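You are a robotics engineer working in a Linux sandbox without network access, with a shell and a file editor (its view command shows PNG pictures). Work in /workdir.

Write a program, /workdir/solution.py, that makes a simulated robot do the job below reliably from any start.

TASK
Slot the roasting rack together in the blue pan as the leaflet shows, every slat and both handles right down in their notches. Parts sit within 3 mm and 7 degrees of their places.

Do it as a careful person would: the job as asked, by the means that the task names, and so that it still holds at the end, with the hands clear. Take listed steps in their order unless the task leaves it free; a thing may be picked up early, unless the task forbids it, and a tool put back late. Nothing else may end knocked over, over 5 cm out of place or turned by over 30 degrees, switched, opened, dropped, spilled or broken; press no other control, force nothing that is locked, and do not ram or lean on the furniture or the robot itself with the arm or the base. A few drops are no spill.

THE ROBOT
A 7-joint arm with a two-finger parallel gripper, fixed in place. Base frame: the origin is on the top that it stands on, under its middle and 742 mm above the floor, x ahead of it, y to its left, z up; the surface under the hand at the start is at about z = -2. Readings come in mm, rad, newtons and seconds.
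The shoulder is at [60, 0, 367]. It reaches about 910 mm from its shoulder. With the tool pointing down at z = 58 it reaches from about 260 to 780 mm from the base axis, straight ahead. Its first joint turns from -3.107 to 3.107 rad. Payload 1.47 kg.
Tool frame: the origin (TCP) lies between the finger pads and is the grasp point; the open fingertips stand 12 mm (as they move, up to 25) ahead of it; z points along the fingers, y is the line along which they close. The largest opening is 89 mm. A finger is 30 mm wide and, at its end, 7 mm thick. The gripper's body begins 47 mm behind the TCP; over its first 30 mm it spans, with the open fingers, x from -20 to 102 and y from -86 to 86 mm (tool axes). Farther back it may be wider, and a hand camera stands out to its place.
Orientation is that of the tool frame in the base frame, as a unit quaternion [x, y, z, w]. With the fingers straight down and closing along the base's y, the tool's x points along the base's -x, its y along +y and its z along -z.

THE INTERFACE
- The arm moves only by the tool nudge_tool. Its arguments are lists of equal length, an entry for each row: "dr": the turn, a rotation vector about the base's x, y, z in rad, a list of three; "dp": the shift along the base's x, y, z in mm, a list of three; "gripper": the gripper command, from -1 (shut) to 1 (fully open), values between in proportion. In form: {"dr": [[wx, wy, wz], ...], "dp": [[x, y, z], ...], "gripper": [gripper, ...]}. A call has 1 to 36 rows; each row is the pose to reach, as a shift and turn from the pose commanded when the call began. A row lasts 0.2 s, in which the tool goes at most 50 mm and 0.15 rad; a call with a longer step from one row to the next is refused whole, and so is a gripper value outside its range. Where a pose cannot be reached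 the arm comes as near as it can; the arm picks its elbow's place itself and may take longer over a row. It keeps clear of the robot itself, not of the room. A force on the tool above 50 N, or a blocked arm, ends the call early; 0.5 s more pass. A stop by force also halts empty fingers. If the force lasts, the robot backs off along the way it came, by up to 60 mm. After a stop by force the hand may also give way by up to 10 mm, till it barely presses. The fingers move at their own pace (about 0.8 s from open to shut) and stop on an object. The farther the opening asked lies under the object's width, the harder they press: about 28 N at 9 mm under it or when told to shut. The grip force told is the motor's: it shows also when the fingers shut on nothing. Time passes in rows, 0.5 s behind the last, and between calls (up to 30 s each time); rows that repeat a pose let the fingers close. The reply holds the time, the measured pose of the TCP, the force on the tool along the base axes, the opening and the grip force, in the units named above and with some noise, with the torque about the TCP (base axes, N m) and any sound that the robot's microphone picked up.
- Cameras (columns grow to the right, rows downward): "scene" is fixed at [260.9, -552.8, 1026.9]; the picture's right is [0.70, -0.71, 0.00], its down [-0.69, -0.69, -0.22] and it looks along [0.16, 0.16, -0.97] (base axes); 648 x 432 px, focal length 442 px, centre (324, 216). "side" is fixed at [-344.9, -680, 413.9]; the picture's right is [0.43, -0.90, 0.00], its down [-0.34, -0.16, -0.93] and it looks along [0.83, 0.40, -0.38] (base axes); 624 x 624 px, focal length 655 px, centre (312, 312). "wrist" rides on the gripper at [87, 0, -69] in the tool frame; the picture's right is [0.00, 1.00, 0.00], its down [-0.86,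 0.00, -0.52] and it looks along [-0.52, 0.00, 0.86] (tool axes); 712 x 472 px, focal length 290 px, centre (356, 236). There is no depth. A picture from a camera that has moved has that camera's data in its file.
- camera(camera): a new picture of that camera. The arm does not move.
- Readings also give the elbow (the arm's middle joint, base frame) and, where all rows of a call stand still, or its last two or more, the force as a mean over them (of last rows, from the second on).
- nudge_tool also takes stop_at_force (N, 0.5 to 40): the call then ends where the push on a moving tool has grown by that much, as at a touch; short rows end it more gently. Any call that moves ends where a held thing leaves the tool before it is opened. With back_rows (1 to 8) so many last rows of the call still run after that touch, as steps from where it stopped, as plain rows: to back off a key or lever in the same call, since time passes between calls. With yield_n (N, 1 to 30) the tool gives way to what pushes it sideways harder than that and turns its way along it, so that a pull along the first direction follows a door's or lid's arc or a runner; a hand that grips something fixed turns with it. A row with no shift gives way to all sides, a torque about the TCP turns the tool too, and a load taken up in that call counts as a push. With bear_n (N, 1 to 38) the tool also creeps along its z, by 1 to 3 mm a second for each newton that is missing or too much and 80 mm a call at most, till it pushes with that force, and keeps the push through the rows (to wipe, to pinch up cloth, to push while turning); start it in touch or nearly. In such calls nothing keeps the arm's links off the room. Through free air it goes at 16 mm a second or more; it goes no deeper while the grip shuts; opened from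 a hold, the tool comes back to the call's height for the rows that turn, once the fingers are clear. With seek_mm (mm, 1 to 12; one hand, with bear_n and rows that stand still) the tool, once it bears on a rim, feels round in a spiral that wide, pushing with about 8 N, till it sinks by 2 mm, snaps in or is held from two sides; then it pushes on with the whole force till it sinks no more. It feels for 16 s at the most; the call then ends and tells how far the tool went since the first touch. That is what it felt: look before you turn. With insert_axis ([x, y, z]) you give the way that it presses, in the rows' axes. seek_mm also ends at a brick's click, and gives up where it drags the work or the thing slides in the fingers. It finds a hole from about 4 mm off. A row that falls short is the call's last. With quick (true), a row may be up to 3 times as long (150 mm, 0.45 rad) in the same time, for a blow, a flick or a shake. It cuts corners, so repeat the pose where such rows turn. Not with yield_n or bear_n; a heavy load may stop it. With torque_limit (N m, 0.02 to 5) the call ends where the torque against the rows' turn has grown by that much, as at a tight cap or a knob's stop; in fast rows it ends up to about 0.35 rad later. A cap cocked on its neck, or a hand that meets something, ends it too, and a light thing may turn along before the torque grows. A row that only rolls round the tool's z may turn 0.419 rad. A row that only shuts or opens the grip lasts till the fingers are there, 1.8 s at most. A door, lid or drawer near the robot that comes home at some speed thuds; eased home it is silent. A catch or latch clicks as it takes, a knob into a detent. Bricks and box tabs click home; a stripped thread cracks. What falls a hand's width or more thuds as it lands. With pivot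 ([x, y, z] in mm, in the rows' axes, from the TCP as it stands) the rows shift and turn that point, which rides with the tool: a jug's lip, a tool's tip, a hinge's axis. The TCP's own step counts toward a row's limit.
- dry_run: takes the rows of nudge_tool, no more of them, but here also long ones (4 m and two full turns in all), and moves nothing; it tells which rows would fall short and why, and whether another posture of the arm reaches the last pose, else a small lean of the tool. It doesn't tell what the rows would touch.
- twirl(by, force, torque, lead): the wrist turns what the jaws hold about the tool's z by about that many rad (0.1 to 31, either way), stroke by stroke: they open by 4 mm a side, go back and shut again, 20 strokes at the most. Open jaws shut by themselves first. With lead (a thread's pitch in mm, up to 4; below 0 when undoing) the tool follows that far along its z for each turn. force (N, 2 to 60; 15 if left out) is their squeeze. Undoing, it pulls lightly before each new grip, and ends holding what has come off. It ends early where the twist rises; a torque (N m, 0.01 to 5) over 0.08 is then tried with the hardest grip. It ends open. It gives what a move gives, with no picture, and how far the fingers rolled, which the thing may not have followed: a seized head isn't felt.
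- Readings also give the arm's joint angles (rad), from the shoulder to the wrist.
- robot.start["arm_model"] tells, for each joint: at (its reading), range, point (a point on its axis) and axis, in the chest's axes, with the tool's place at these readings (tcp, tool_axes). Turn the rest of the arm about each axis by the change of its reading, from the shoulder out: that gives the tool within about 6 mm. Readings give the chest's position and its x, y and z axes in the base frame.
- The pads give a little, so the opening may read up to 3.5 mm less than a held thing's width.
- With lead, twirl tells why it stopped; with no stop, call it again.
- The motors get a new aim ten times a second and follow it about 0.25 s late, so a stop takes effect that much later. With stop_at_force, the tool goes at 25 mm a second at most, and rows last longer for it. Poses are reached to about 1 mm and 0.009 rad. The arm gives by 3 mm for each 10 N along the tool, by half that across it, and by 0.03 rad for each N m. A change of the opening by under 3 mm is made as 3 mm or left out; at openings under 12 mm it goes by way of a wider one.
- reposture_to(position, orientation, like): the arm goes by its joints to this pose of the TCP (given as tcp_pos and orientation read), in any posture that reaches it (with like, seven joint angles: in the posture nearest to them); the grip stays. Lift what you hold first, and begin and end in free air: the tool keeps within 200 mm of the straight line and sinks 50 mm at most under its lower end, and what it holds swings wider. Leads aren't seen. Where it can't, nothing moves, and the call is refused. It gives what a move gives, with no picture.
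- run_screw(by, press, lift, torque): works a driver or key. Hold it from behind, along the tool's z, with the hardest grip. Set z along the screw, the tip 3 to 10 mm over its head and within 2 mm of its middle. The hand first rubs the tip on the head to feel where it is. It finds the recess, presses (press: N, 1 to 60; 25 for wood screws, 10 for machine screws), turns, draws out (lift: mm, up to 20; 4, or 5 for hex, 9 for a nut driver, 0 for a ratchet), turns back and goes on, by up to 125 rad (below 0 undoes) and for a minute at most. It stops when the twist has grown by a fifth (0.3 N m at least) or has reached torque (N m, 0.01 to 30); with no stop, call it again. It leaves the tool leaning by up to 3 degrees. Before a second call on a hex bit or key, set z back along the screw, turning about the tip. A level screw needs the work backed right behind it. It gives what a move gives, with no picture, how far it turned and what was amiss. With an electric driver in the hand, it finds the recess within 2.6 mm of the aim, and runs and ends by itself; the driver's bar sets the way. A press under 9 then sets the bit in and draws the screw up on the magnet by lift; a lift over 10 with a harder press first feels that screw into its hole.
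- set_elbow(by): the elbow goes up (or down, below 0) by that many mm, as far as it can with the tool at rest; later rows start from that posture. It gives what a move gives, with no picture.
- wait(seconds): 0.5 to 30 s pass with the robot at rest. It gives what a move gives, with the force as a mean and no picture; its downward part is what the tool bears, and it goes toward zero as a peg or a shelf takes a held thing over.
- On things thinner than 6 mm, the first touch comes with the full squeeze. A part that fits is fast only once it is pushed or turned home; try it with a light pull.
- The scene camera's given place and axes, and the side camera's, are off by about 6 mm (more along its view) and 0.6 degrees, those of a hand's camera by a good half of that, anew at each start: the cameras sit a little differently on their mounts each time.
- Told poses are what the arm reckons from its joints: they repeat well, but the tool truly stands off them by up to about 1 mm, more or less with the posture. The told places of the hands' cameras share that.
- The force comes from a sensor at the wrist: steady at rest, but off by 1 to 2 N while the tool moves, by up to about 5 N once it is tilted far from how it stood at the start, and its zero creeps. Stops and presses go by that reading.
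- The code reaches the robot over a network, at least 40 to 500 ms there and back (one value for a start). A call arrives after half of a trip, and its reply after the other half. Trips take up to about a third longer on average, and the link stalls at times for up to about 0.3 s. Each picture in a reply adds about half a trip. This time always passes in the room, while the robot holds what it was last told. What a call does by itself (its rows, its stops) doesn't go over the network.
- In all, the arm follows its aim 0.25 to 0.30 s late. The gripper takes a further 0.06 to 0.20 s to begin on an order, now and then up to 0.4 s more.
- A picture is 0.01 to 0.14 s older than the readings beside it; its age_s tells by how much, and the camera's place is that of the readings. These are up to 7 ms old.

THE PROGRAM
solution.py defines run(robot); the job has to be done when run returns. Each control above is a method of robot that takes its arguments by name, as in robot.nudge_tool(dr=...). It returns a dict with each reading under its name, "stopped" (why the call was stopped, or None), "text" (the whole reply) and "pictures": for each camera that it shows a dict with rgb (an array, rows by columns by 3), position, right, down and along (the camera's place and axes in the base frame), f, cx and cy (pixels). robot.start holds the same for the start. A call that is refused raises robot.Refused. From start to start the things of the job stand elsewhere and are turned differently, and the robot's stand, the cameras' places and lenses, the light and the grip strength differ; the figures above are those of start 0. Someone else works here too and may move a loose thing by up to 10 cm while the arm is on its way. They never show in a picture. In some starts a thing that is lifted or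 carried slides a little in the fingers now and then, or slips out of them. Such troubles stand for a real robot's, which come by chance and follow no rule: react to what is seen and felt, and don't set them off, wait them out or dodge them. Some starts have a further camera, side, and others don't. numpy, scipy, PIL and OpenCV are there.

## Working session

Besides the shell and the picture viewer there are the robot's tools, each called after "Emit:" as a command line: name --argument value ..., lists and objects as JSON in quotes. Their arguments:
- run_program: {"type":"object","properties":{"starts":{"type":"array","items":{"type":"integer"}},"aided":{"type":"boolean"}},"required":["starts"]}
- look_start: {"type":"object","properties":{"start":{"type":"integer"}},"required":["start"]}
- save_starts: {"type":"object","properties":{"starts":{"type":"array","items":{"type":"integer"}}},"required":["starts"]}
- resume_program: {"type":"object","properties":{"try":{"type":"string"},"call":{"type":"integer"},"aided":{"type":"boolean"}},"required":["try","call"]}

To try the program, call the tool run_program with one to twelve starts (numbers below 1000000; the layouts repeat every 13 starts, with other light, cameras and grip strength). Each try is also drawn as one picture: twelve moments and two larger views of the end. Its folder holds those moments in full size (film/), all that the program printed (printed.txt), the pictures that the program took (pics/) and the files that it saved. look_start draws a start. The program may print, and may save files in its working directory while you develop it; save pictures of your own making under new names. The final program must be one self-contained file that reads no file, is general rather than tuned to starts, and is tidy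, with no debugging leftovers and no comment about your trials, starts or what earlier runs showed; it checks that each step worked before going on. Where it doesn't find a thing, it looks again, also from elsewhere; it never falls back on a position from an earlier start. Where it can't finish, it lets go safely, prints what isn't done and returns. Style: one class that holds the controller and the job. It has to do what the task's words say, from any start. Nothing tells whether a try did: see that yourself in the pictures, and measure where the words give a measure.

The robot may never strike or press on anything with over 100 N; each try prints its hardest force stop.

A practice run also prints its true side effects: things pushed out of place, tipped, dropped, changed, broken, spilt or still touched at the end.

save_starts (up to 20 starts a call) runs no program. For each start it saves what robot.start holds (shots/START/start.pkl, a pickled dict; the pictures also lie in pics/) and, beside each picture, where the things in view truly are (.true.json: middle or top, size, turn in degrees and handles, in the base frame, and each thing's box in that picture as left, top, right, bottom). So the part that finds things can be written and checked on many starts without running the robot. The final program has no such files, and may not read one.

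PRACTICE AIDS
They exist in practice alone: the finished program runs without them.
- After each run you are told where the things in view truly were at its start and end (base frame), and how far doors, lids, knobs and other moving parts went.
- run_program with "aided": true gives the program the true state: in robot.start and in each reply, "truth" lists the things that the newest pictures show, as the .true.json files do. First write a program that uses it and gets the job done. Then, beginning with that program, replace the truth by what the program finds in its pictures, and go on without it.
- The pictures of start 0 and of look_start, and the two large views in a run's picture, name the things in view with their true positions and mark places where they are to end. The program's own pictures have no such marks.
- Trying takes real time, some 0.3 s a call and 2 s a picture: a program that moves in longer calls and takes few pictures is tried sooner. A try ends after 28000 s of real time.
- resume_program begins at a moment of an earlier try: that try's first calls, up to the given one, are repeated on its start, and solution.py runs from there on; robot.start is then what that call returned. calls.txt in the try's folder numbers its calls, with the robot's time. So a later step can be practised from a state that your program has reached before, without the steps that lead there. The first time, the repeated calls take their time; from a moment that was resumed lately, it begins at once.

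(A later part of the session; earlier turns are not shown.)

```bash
    def insert(self, seat):
        """Lowers the held part into its joints and lets go once it is well in."""
        kind = seat.kind
        for dither in ((0, 0), (0, 0), (0.9, 0.9), (-0.9, -0.9), (0.9, -0.9), (-0.9, 0.9)):
            self.line_up(seat)
            point, rot = self.carrying_pose(self.seat_pose(seat), seat.at[2])
            point = point + rot @ [*dither, 0]
            self.move(np.array([*point[:2], self.aim[2]]), rot)
            self.move(point + UP * (kind.entry + 6), step=10, dwell=1)
            spot, spot_rot = self.tool()
            self.move(self.aim + (point - spot) * [1, 1, 0] - UP * 2,
                      turn(0.7 * turn_between(spot_rot, rot)) @ self.aim_rot, dwell=2)
            tare = np.array([*self.reading["ft_force"], *self.reading["torque"]])
            self.note('hover', self.tool()[0] - point, np.degrees(turn_between(rot, self.tool()[1])))  # DEV
            self.check_held()
            if self.ease_in(point[2], tare) < 4.0:
                self.let_go(kind)
                return
        raise Unfinished("a %s does not go into its place" % kind.name)

    def let_go(self, kind):
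        self.move(np.array([*self.aim[:2], self.tool()[0][2] - 0.7]))
        self.set_jaws(kind.thick + 11)
        self.held = None
        self.move(self.aim + UP * (kind.crown + FINGERTIP - kind.grip + 12), step=12)

    def press_home(self, seat):
        """Presses on the part's middle with shut fingers, and tells how high it stands."""
        pose = self.seat_pose(seat)
        crown = self.world(pose, [0, 3.5, seat.at[2] + seat.kind.crown + FINGERTIP])
        self.jaws = 0.0
        self.move(crown + UP * 10, upright(pose[2]), dwell=2)
        gap = self.lower_to(crown[2] - 4, 4 if seat.kind is HANDLE else 10) - 4
        self.note('pressed', gap)  # DEV
        self.move(crown + UP * 12, step=10)
        return gap

    def stands_upright(self, seat):
        """Whether a seated handle stands straight, as seen from above."""
        pose = self.seat_pose(seat)
        point, rot = self.grip_pose(HANDLE, pose, seat.at[2])
        self.jaws = HANDLE.jaws
        self.travel(point + UP * 50 + 30 * rot[:, 0], rot, height=0.0)
        view = self.look()
        self.fit_rim([view], (6, 2))
        pose = self.trace_line(view, HANDLE, self.seat_pose(seat), seat.at[2], 3, 0.0)
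        lean = None if pose is None else self.handle_lean(view, pose, seat.at[2])
        self.note('upright', lean if lean is None else np.degrees(lean))  # DEV
        return lean is not None and abs(lean) < 0.05

    def fit_part(self, seat):
        self.pick(seat.kind)
        self.insert(seat)
        if abs(self.press_home(seat)) > 2.0:
            raise Unfinished("a %s is not right down in its place" % seat.kind.name)
        if seat.kind is HANDLE:
            self.stands_upright(seat)
        seat.done = True

    # ---------------------------------------------------------------- the job

    def build(self):
        self.survey()
        self.bring_into_reach()
        for seat in self.seats:
            self.fit_part(seat)
        self.rearrange([(thing, thing.home) for thing in self.things], 12.0)

    def withdraw(self):
        self.move(np.array([*self.aim[:2], max(self.aim[2], self.table + CARRY_HEIGHT)]))

    def run(self):
        try:
            self.build()
            print("The rack is slotted together.")
        except (Unfinished, self.robot.Refused) as trouble:
            missing = [seat.kind.name for seat in self.seats if not seat.done]
            print("Not done: %s. Still to go in: %s." % (trouble, ", ".join(missing) or "nothing"))
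        self.withdraw()


def run(robot):
    RackBuilder(robot).run()
EOF
cat > dev/off.py <<'EOF'
import sys,time,glob,json; sys.path.insert(0,'/workdir')
from geo import pickle,np,cv2,sheet
import sol
from sol import *
np.set_printoptions(suppress=True,precision=3,linewidth=170)
class Fake:
    def __init__(s,start): s.start=start
def builder(reading,loud=True):
    b=RackBuilder(Fake(reading))
    if loud: b.note=lambda *a:print('   ',*[round(float(x),2) if isinstance(x,(float,np.floating)) else x for x in a])
    return b
def vw(b,s):
    b.reading=s['last']; return b.view_of(s['pic'],s['cam'])
EOF
cat > dev/t.py <<'EOF'
from off import *
ims=[]
for st in (0,1,5,7,8,9):
    S={s['tag']:s for s in pickle.load(open(f'runs/006_start{st}/shots.pkl','rb'))}
    d=pickle.load(open(f'shots/{st}/start.pkl','rb')); b=builder(d); t0=time.time(); print(st)
    tz=[t for t in S['c0']['o']['truth'] if 'pan' in t['name']][0]['foot_top_z'][0]
    b.discover([b.pan],SHOULDER,850,[b.view_of(d['pictures'][c],c) for c in ('scene','wrist')])
    V=[vw(b,S[k]) for k in ('c0','c1','c2')]
    b.find_again(b.pan,V[0]); b.fit_rim(V,(22,12,5,2),True); b.fit_rim(V,(4,2),True,tz)
    b.surveys=V+[vw(b,S['scene'])]
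    b.discover(b.things[1:],b.pan.pose,480,V[1:],b.surveys[-1:])
    for t,k in ((b.slat_board,'slat'),(b.plate_board,'handle')):
        b.surveys.append(vw(b,S[k+'hi'])); b.find_again(t,b.surveys[-1]); b.find_again(t,vw(b,S[k+'lo']))
    for t in b.things: t.home=t.pose.copy()
    sh=b.plan_shifts(); print('  plan',sh.ravel(),time.time()-t0)
    room=b.free_table(); c=b.pan.pose; P=grid(np.arange(-600,600,2.5)+c[0],np.arange(-600,600,2.5)+c[1],0)
    im=np.nan_to_num(b.sample(b.surveys[3],'rgb',P)); im[room(P.reshape(-1,3)).reshape(P.shape[:2])<0,1]=160; im=im.astype(np.uint8)
    for t,s in zip(b.things,sh):
        q=(placed(t.pose+[*s,0],outline(t.half,2)[0][[0,1,3,2]])[:,1::-1]-c[1::-1]+600)/2.5
        cv2.polylines(im,[q.astype(np.int32)],True,(255,0,255),1)
    ims.append(im)
sheet(ims,3,'v/a.png')
EOF
rm -f v/*; python3 dev/t.py
```

```text
0
    find pan [ 473.   -350.      2.95] 0.96
    find pan [ 452.   -349.      2.95] 1.0
    rim [ 456.488 -351.56     2.969    0.362   -0.529   -1.472   -0.203   -0.001    0.002   -0.001] [np.int64(130), np.int64(79)] 212 0.09
    rim [ 456.492 -351.552    2.97    -2.      -0.574   -2.639    1.822   -0.001    0.002   -0.001] [np.int64(130), np.int64(79)] 212 0.1
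    find slat board [ 137.492 -306.552    1.62 ] 0.78
    find plate board [ 745.492 -345.552    4.68 ] 0.82
    find slat board [ 135.492 -306.552    1.62 ] 0.97
    find slat board [ 135.492 -304.552    1.62 ] 0.92
    find plate board [ 746.492 -345.552    4.66 ] 0.89
    find plate board [ 746.492 -346.552    4.67 ] 0.84
  plan [-144.557  -10.04  -122.136    1.254 -146.401   36.052] 3.711017608642578
1
    find pan [ 284.   -361.      1.64] 0.9
    find pan [ 281.   -352.      1.67] 1.0
    rim [ 280.641 -358.013    1.659   -6.832    1.514    3.11     0.672   -0.       0.003   -0.002] [np.int64(124), np.int64(77)] 212 0.07
    rim [ 280.636 -358.012    1.659   -5.       1.494    4.119   -0.876    0.       0.003   -0.002] [np.int64(124), np.int64(77)] 212 0.07
    find slat board [ 290.636 -653.012    3.1  ] 0.78
    find plate board [340.636 -34.012   6.12 ] 0.8
    find slat board [ 287.636 -653.012    3.1  ] 0.97
    find slat board [ 286.636 -653.012    3.1  ] 0.93
    find plate board [342.636 -31.012   6.13 ] 0.92
    find plate board [340.636 -31.012   6.13 ] 0.74
  plan [  2.404  86.273 -13.886  88.087   7.61   49.289] 3.5631327629089355
5
    find pan [ 490.   -313.      1.84] 1.0
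    find pan [ 482.  -315.     1.8] 1.0
    rim [ 485.955 -314.192    1.84     1.092   -1.353   -0.789   -1.732   -0.003    0.002   -0.007] [np.int64(130), np.int64(82)] 212 0.07
    rim [ 485.96  -314.189    1.84    -1.      -1.402   -1.859    0.062   -0.003    0.002   -0.007] [np.int64(130), np.int64(82)] 212 0.07
    find slat board [ 158.96  -283.189    1.61 ] 0.8
    find plate board [ 766.96  -286.189    4.78 ] 0.81
    find slat board [ 158.96  -283.189    1.62 ] 0.98
    find slat board [ 157.96  -280.189    1.62 ] 0.82
    find plate board [ 767.96  -286.189    4.77 ] 0.89
    find plate board [ 766.96  -285.189    4.78 ] 0.87
  plan [-126.063  -17.567  -85.689   -7.192 -142.774   18.958] 3.505387544631958
7
    find pan [489.    -6.     2.44] 1.0
    find pan [490.   -13.     2.42] 1.0
    rim [488.697 -10.501   2.441   3.532   0.368   4.022   1.649   0.002  -0.006  -0.001] [np.int64(128), np.int64(82)] 212 0.1
    rim [488.703 -10.491   2.44   -2.      0.39    1.208   6.387   0.002  -0.006  -0.001] [np.int64(128), np.int64(82)] 212 0.1
    find slat board [ 727.703 -165.491    0.84 ] 0.83
    find plate board [ 720.703 -160.491    0.83 ] 0.44
    find plate board [288.703 264.509   1.17 ] 0.93
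    find slat board [ 727.703 -165.491    0.83 ] 0.98
    find slat board [ 726.703 -167.491    0.84 ] 0.92
    find plate board [288.703 262.509   1.15 ] 0.85
    find plate board [292.703 255.509   1.21 ] 0.7
  plan [-45.644  38.541 -68.05   25.738 -17.739  38.673] 4.411170482635498
8
    find pan [ 212.  -386.     1.5] 0.94
    find pan [ 198.   -383.      1.47] 1.0
    rim [ 206.377 -386.786    1.48    -4.614   -1.52     1.559    0.191    0.005   -0.006   -0.   ] [np.int64(138), np.int64(76)] 214 0.09
    rim [ 206.38  -386.786    1.48    -3.      -1.499    2.327   -1.213    0.005   -0.006   -0.   ] [np.int64(138), np.int64(76)] 214 0.09
    find slat board [ 204.38  -678.786    3.02 ] 0.79
    find plate board [315.38  -97.786   6.18 ] 0.83
    find slat board [ 204.38  -679.786    3.02 ] 0.97
    find slat board [ 204.38  -680.786    3.02 ] 0.92
    find plate board [316.38  -92.786   6.17 ] 0.88
    find plate board [315.38  -94.786   6.18 ] 0.75
  plan [44.856 78.118 -7.218 94.425  5.482 52.942] 3.573230743408203
9
    find pan [218.   524.     1.57] 0.88
    find pan [218.   525.     1.65] 1.02
    rim [215.86  525.864   1.587  -2.018   0.058   4.698  -0.998   0.004  -0.005   0.001] [np.int64(134), np.int64(71)] 210 0.12
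    rim [215.886 525.871   1.587  -0.      0.197   5.684  -2.727   0.004  -0.005   0.001] [np.int64(135), np.int64(71)] 210 0.12
    find slat board [271.886 224.871   0.2  ] 0.71
    find plate board [229.886 842.871   6.13 ] 0.75
    find slat board [269.886 223.871   0.2  ] 0.96
    find slat board [269.886 223.871   0.19 ] 0.85
    find plate board [229.886 845.871   6.13 ] 0.86
    find plate board [231.886 845.871   6.12 ] 0.85
  plan [ -58.07  -168.677   39.886 -140.72   -60.228 -218.428] 3.586087465286255
```

```bash
cd /workdir && ls && wc -l sol.py
```

```text
dev
pics
runs
shots
sol.py
solution.py
start0
v
1021 sol.py
```

```bash
cd /workdir && sed -n 1,420p sol.py
```

```text
"""Slots the roasting rack together in the blue pan, in the leaflet's order.

Lengths are in mm, angles in rad, forces in N. A pose on the table is (x, y, yaw) in the base
frame. The x axis of a part runs along it, that of a board along its slots, and that of the pan
along its long side, as the slats will. Heights count from the table or from a part's lower edge.
"""
from types import SimpleNamespace

import cv2
import numpy as np
from scipy import ndimage
from scipy.optimize import least_squares
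from scipy.spatial.transform import Rotation

UP = np.array([0.0, 0.0, 1.0])

# The arm and the hand.
SHOULDER = np.array([60.0, 0.0, 367.0])
WRIST_BACK, WRIST_ASIDE, WRIST_REACH = 246.7, 76.0, 640.0
NEAREST, EASY_REACH = 205.0, (235.0, 690.0)
MAX_TWIST = 2.4
STAND = (-135.0, 135.0, -145.0, 230.0)
MAX_OPENING, FINGERTIP = 89.0, 24.0
CAMERA_AHEAD = 87.0
GIVE_ACROSS, GIVE_ALONG, GIVE_TURN = 0.15, 0.35, 0.03
CARRY_HEIGHT, SURVEY_HEIGHT = 200.0, 345.0

# The pan, the boards and the parts.
RIM_HALF, RIM_HEIGHT, PAN_FLOOR = (147.1, 124.6), 36.0, 4.0
BOARD_TOP, BLOCK_AT = 12.0, 60.0
PLATE_AT, NOTCH_PITCH, NOTCH_RISE, LOWEST_SEAT = 95.0, 24.0, 5.43, 28.0
BAR_HEIGHT, RED_HEIGHT = 22.0, 58.0

# half: half length; top: height of the upper edge at the middle and at the end; crown: where
# shut fingertips land on the middle; grip: height of the TCP; entry: depth of the joint.
PLATE = SimpleNamespace(name="plate", half=106.0, top=(42.0, 66.0), crown=45.4, grip=44.0,
                        thick=3.0, jaws=24.0, entry=19.0)
SLAT = SimpleNamespace(name="slat", half=114.0, top=(22.0, 22.0), crown=22.0, grip=29.0,
                       thick=3.0, jaws=19.0, entry=18.0)
HANDLE = SimpleNamespace(name="handle", half=114.0, top=(22.0, 22.0), crown=65.0, grip=62.0,
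                         thick=14.0, jaws=34.0, entry=18.0)


class Unfinished(Exception):
    """A step could not be brought to a good end."""


def wrap(angle):
    return (angle + np.pi) % (2 * np.pi) - np.pi


def heading(yaw):
    return np.array([np.cos(yaw), np.sin(yaw), 0.0])


def turn(vector):
    return Rotation.from_rotvec(vector).as_matrix()


def turn_between(old, new):
    return Rotation.from_matrix(new @ old.T).as_rotvec()


def upright(yaw):
    """The tool pointing down, with its x axis (the camera's side) along yaw."""
    ahead = heading(yaw)
    return np.column_stack([ahead, np.cross(-UP, ahead), -UP])


def bearing(point):
    return np.arctan2(point[1] - SHOULDER[1], point[0] - SHOULDER[0])


def radius(points):
    return np.linalg.norm(np.asarray(points)[..., :2] - SHOULDER[:2], axis=-1)


def within(point, near, far):
    """The point, moved along its bearing into the given ring round the shoulder."""
    flat = SHOULDER + heading(bearing(point)) * np.clip(radius(point), near, far)
    return np.array([flat[0], flat[1], point[2]])


def lean_and_twist(point, rot):
    """Splits an orientation into its lean from upright and the roll that the wrist needs."""
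    axis = np.cross(-UP, rot[:, 2])
    sine = np.linalg.norm(axis)
    lean = axis * np.arctan2(sine, -rot[2, 2]) / max(sine, 1e-9)
    ahead = turn(-lean) @ rot[:, 0]
    return lean, wrap(bearing(point) - np.arctan2(ahead[1], ahead[0]))


def reachable(point, rot):
    wrist = point - WRIST_BACK * rot[:, 2] - SHOULDER
    along = wrist @ rot[:, 2]
    across = np.linalg.norm(wrist - along * rot[:, 2])
    return (np.hypot(across - WRIST_ASIDE, along) <= WRIST_REACH and radius(point) >= NEAREST
            and abs(lean_and_twist(point, rot)[1]) <= MAX_TWIST)


def outward(point, yaw):
    """Of the two directions of a line through the point, that which leads from the robot."""
    return yaw if np.cos(yaw - bearing(point)) > 0 else wrap(yaw + np.pi)


def placed(pose, points):
    """Points given in a thing's own frame, in the frame in which it has that pose."""
    return np.asarray(points, float) @ turn(UP * pose[2]).T + [pose[0], pose[1], 0.0]


def relative(pose, points):
    """The inverse of placed."""
    return (np.asarray(points, float) - [pose[0], pose[1], 0.0]) @ turn(UP * pose[2])


def outline(half, count, corner=0.0):
    """Points along the four sides of a rectangle, and the outward normals there."""
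    points, normals = [], []
    for axis in (0, 1):
        run = np.linspace(-1, 1, count) * (half[1 - axis] - corner)
        for side in (-1, 1):
            normal = np.eye(3)[axis] * side
            points.append(normal * half[axis] + np.outer(run, np.eye(3)[1 - axis]))
            normals.append(np.tile(normal, (count, 1)))
    return np.vstack(points), np.vstack(normals)


def gap_between(pose_a, half_a, pose_b, half_b):
    """The clearance of two rectangles; below zero where they overlap."""
    gaps = []
    for pose, half, other, other_half in ((pose_a, half_a, pose_b, half_b),
                                          (pose_b, half_b, pose_a, half_a)):
        corners = relative(pose, placed(other, outline(other_half, 2)[0]))[:, :2]
        gaps += [*(corners.min(0) - half), *(-corners.max(0) - half)]
    return max(gaps)


def grid(xs, ys, z):
    """Points indexed [x, y]; z is one height, or one for each x."""
    x, y = np.meshgrid(xs, ys, indexing="ij")
    return np.stack([x, y, np.zeros_like(x) + np.reshape(z, (-1, 1))], axis=-1)


def peak(values):
    """The index of the largest value, with its fraction."""
    i = int(np.argmax(values))
    if i in (0, len(values) - 1):
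        return float(i)
    before, top, after = values[i - 1:i + 2]
    return i + 0.5 * (before - after) / min(before - 2 * top + after, -1e-9)


class RackBuilder:
    """The controller and the job."""

    def __init__(self, robot):
        self.robot = robot
        self.reading = robot.start
        self.aim, self.aim_rot = self.tool()
        self.jaws = MAX_OPENING
        self.table = 0.0
        self.mount = np.zeros(6)
        self.pan = SimpleNamespace(name="pan", half=RIM_HALF, pose=None, home=None)
        self.slat_board = self.new_board("slat board", 117.5, 31.0, [SLAT] * 7)
        self.plate_board = self.new_board("plate board", 110.0, 50.0,
                                          [HANDLE, HANDLE, PLATE, PLATE])
        self.things = [self.pan, self.slat_board, self.plate_board]
        self.seats = self.leaflet()
        self.surveys = []
        self.held = None

    @staticmethod
    def new_board(name, half_width, pitch, kinds):
        slots = [SimpleNamespace(y=pitch * (i - (len(kinds) - 1) / 2), kind=kind)
                 for i, kind in enumerate(kinds)]
        return SimpleNamespace(name=name, half=(130.0, half_width), pose=None, home=None,
                               slots=slots)

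    @staticmethod
    def leaflet():
        """The parts' places in the pan: plates, slats from the middle outward, handles."""
        seats = [SimpleNamespace(kind=PLATE, at=np.array([side * PLATE_AT, 0, PAN_FLOOR]),
                                 yaw=np.pi / 2, done=False) for side in (1, -1)]
        for notch in (0, 1, -1, 2, -2, 3, -3, 4, -4):
            at = np.array([0, notch * NOTCH_PITCH, LOWEST_SEAT + abs(notch) * NOTCH_RISE])
            seats.append(SimpleNamespace(kind=HANDLE if abs(notch) == 4 else SLAT, at=at,
                                         yaw=0.0, done=False))
        return seats

    def note(self, *words):  # DEV
        pass  # DEV

    # ---------------------------------------------------------------- moving

    def tool(self):
        return (np.array(self.reading["tcp_pos"], float),
                Rotation.from_quat(self.reading["orientation"]).as_matrix())

    def world(self, pose, points):
        return placed(pose, points) + UP * self.table

    def follow(self, path, **options):
        """Sends poses as rows and keeps track of the commanded pose. True if it was stopped."""
        for first in range(0, len(path), 36):
            rows = path[first:first + 36]
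            self.reading = self.robot.nudge_tool(
                dp=[(point - self.aim).tolist() for point, _ in rows],
                dr=[turn_between(self.aim_rot, rot).tolist() for _, rot in rows],
                gripper=[2 * self.jaws / MAX_OPENING - 1] * len(rows), **options)
            if not self.reading["stopped"]:
                self.aim, self.aim_rot = rows[-1]
                continue
            way = rows[-1][0] - self.aim
            if options and way @ way > 0.01:
                share = (self.tool()[0] - self.aim) @ way / (way @ way)
                self.aim = self.aim + share * way
                self.aim_rot = turn(np.clip(share, 0, 1)
                                    * turn_between(self.aim_rot, rows[-1][1])) @ self.aim_rot
            else:
                self.aim, self.aim_rot = self.tool()
            return True
        return False

    def move(self, point, rot=None, step=40.0, dwell=0, **options):
        """A straight move, by step mm a row. True if it was stopped."""
        rot = self.aim_rot if rot is None else rot
        way, spin = point - self.aim, turn_between(self.aim_rot, rot)
        count = int(max(np.linalg.norm(way) / step, np.linalg.norm(spin) / 0.13)) + 1
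        shares = list(np.arange(1, count + 1) / count) + [1.0] * dwell
        return self.follow([(self.aim + s * way, turn(s * spin) @ self.aim_rot) for s in shares],
                           **options)

    def travel(self, point, rot, height=CARRY_HEIGHT):
        """Up, across and down to a pose in free air, the wrist rolling within its range."""
        level = max(self.table + height, point[2])
        start = within([*self.aim[:2], max(level, self.aim[2])], NEAREST, 700.0)
        end = within([*point[:2], level], NEAREST, 700.0)
        lean0, twist0 = lean_and_twist(self.aim, self.aim_rot)
        lean1, twist1 = lean_and_twist(point, rot)
        twist0 += 2 * np.pi * round((self.reading["joint angles"][6] - twist0) / (2 * np.pi))
        shares = np.linspace(0, 1, 200)
        fine = [(self.aim + s * (start - self.aim), self.aim_rot) for s in shares]
        for s in shares:
            spot = within(start + s * (end - start), min(300.0, *radius([start, end])), 700.0)
            yaw = bearing(spot) - twist0 - s * (twist1 - twist0)
            fine.append((spot, turn(lean0 + s * (lean1 - lean0)) @ upright(yaw)))
        fine += [(end + s * (point - end), rot) for s in shares]
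        path = fine[:1]
        for here, ahead in zip(fine, fine[1:]):
            if (np.linalg.norm(ahead[0] - path[-1][0]) > 45
                    or np.trace(ahead[1] @ path[-1][1].T) < 1 + 2 * np.cos(0.14)):
                path.append(here)
        if self.follow(path[1:] + [(point, rot)] * 2):
            raise Unfinished("the arm was stopped on its way: " + self.reading["stopped"])
        if self.off_aim() > 1:
            self.unwind(point, rot)
        spot, spot_rot = self.tool()
        self.aim = self.aim + 0.3 * (spot - self.aim)
        self.aim_rot = turn(0.3 * turn_between(self.aim_rot, spot_rot)) @ self.aim_rot

    def off_aim(self):
        """How far the tool is from the commanded pose; 1 is more than free air explains."""
        point, rot = self.tool()
        return max(np.linalg.norm(point - self.aim) / 5,
                   np.linalg.norm(turn_between(rot, self.aim_rot)) / 0.03)

    def unwind(self, point, rot):
        """Takes the pose with the elbow up and the wrist in the middle of its range."""
        like = [bearing(point), 0.2, 0.0, 2.0, 0.0, 1.0, lean_and_twist(point, rot)[1]]
        self.note('unwind', self.reading['joint angles'], self.off_aim())  # DEV
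        try:
            self.reading = self.robot.reposture_to(
                position=point.tolist(), like=[float(angle) for angle in like],
                orientation=Rotation.from_matrix(rot).as_quat().tolist())
        except self.robot.Refused:
            if self.off_aim() > 1:
                raise Unfinished("the arm cannot reach a place that it needs") from None
            return
        self.aim, self.aim_rot = self.tool()

    def set_jaws(self, opening):
        self.jaws = opening
        self.move(self.aim, dwell=1)

    def load(self):
        """The force and the torque on the tool at rest."""
        self.move(self.aim, dwell=1)
        return np.array([*self.reading["ft_force"], *self.reading["torque"]])

    def grips(self, thickness):
        return max(1.2, thickness - 3.5) < self.reading["opening"] < thickness + 3.0

    def lower_to(self, height, force, step=2.0):
        """Goes down till it really presses on something, and tells how far above it ended."""
        free = self.reading["ft_force"][2]
        for _ in range(6):
            before = self.tool()[0][2]
            stopped = self.move(np.array([*self.aim[:2], height]), step=step,
                                stop_at_force=force)
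            if (not stopped or before - self.tool()[0][2] < 0.5
                    or self.reading["ft_force"][2] - free > force / 2):
                break
        return self.tool()[0][2] - height

    # ---------------------------------------------------------------- seeing

    def look(self, camera="wrist"):
        return self.view_of(self.robot.camera(camera=camera)["pictures"][camera], camera)

    def view_of(self, picture, camera):
        """A picture with its camera, the colour cues, and the hand blanked out."""
        rgb = np.asarray(picture["rgb"], np.float32)
        red, green, blue = np.moveaxis(cv2.GaussianBlur(rgb, (0, 0), 0.8) + 6, 2, 0)
        axes = np.column_stack([picture["right"], picture["down"], picture["along"]])
        view = SimpleNamespace(
            on_hand=camera == "wrist", place=np.array(picture["position"], float),
            axes=Rotation.from_matrix(axes).as_matrix(), focal=picture["f"],
            centre=np.array([picture["cx"], picture["cy"]]) - 0.5, tool=self.tool(),
            rgb=rgb.copy(), warm=(red - blue) / (red + blue), light=np.log(red + green + blue),
            yellow=0.6 * np.log(green / blue) - np.log(red / green))
        if view.on_hand:
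            hidden = self.hand_mask(view)
            for cue in (view.rgb, view.warm, view.light, view.yellow):
                cue[hidden] = np.nan
        return view

    def hand_mask(self, view):
        point, rot = view.tool
        inner = self.reading["opening"] / 2
        finger = np.array([(x, inner + y, z) for x in (-16, 18) for y, z in
                           ((-1, 27), (11, 27), (-1, -45), (32, -28), (62, -58))])
        body = np.array([(x, y, z) for x, z in ((24, -47), (40, -75)) for y in (-90, 90)])
        mask = np.zeros(view.warm.shape, np.uint8)
        for solid in (finger, finger * [1, -1, 1], body):
            pixels = self.project(view, point + solid @ rot.T)
            cv2.fillConvexPoly(mask, cv2.convexHull(np.round(pixels).astype(np.int32)), 1)
        return mask > 0

    def camera_pose(self, view, mount=None):
        if not view.on_hand:
            return view.place, view.axes
        mount = self.mount if mount is None else mount
        return view.place + view.axes @ mount[:3], view.axes @ turn(mount[3:])

    def project(self, view, points, mount=None):
        place, axes = self.camera_pose(view, mount)
        seen = (points - place) @ axes
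        return seen[..., :2] / np.maximum(seen[..., 2:], 1.0) * view.focal + view.centre

    def sample(self, view, cue, points):
        """A cue at a 2-D array of points in space; NaN where the picture doesn't show them."""
        pixels = np.clip(self.project(view, points), -9, 9999).astype(np.float32)
        return cv2.remap(getattr(view, cue), pixels, None, cv2.INTER_LINEAR,
                         borderMode=cv2.BORDER_CONSTANT, borderValue=(np.nan,) * 3)

    def pattern(self, thing, slack):
        """What a thing looks like: (cue, contrast, a, b), the cue being higher at a than at b."""
        if thing is self.pan:
            points, normals = outline(thing.half, 8, corner=25)
            return [("warm", 0.3, p + n * reach + UP * 26, p - n * reach + UP * 26)
                    for p, n in zip(points, normals) for reach in (8, 18)]
        points, normals = outline(thing.half, 7, corner=10)
        pairs = [("yellow", 0.07, p - n * reach + UP * 10, p + n * reach + UP * 10)
                 for p, n in zip(points, normals) for reach in (slack + 1, slack + 6)]
        for slot in thing.slots:
            foot = np.array([0.0, slot.y, BOARD_TOP])
            for side in (-1, 1):
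                if slot.kind is PLATE:
                    pairs += [("light", 0.6, foot + [side * 120, 0, 0], foot + [side * x, 0, 26])
                              for x in (15, 35, 55, 75, 90, 98)]
                elif slot.kind:
                    stations = (-106, -80, 80, 106) + ((-30, 30) if slot.kind is SLAT else ())
                    pairs += [("warm", 0.15, foot + [x, side * 10, BAR_HEIGHT],
                               foot + [x, 0, BAR_HEIGHT]) for x in stations]
                if slot.kind is HANDLE:
                    red = foot + UP * RED_HEIGHT
                    pairs += [("yellow", 0.4, red + [x, side * 16, 0], red + [x, side * 3, 0])
                              for x in np.linspace(-32, 32, 9)]
                    pairs += [("yellow", 0.4, red + [side * 48, y, 0], red + [side * 32, y, 0])
                              for y in (-3, 0, 3)]
        return pairs

    def match(self, thing, views, centre, span, yaws, cell):
        """The pose near centre at which the views show most of the thing's pattern, and the
        share of the pattern that agrees there."""
        pairs = self.pattern(thing, cell)
        steps, border = int(span / cell), int(215 / cell)
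        size = 2 * steps + 1
        axis = np.arange(-steps - border, steps + border + 1) * cell
        ends = np.array([pair[2:] for pair in pairs])
        scores = np.zeros((len(yaws), size, size), np.float32)
        for view in views:
            planes = {(cue, z): self.sample(view, cue, grid(centre[0] + axis, centre[1] + axis,
                                                            self.table + z))
                      for cue, z in {(p[0], end[2]) for p in pairs for end in p[2:]}}
            for score, yaw in zip(scores, yaws):
                cells = np.round(placed((0, 0, yaw), ends)[..., :2] / cell).astype(int) + border
                for (cue, contrast, a, b), ((ax, ay), (bx, by)) in zip(pairs, cells):
                    vote = (planes[cue, a[2]][ax:ax + size, ay:ay + size]
                            - planes[cue, b[2]][bx:bx + size, by:by + size]) / contrast
                    score += np.clip(cv2.patchNaNs(vote, 0), -1, 1)
        k, i, j = np.unravel_index(np.argmax(ndimage.gaussian_filter(scores, 0.7)), scores.shape)
        pose = np.array([centre[0] + (i - steps) * cell, centre[1] + (j - steps) * cell, yaws[k]])
        shown = sum(np.isfinite(self.sample(view, "warm", self.world(pose, ends))).all(1).sum()
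                    for view in views)
        return pose, scores[k, i, j] / max(shown, 0.4 * len(pairs))

    def find(self, thing, views, centre, span, yaws):
        """A wide search and a fine one; the thing's pose is updated if it is really there."""
        pose, _ = self.match(thing, views, centre, span, yaws, 8.0 if thing is self.pan else 4.0)
        pose, share = self.match(thing, views, pose, 9, pose[2] + np.arange(-6, 7) * 0.01, 1.0)
        self.note('find', thing.name, pose, share)  # DEV
        if share > 0.45:
            thing.pose = pose
        return share > 0.45

    def find_again(self, thing, view):
        return self.find(thing, [view], thing.pose, 130, thing.pose[2] + np.arange(-12, 13) * 0.05)

    def inspect(self, thing):
```

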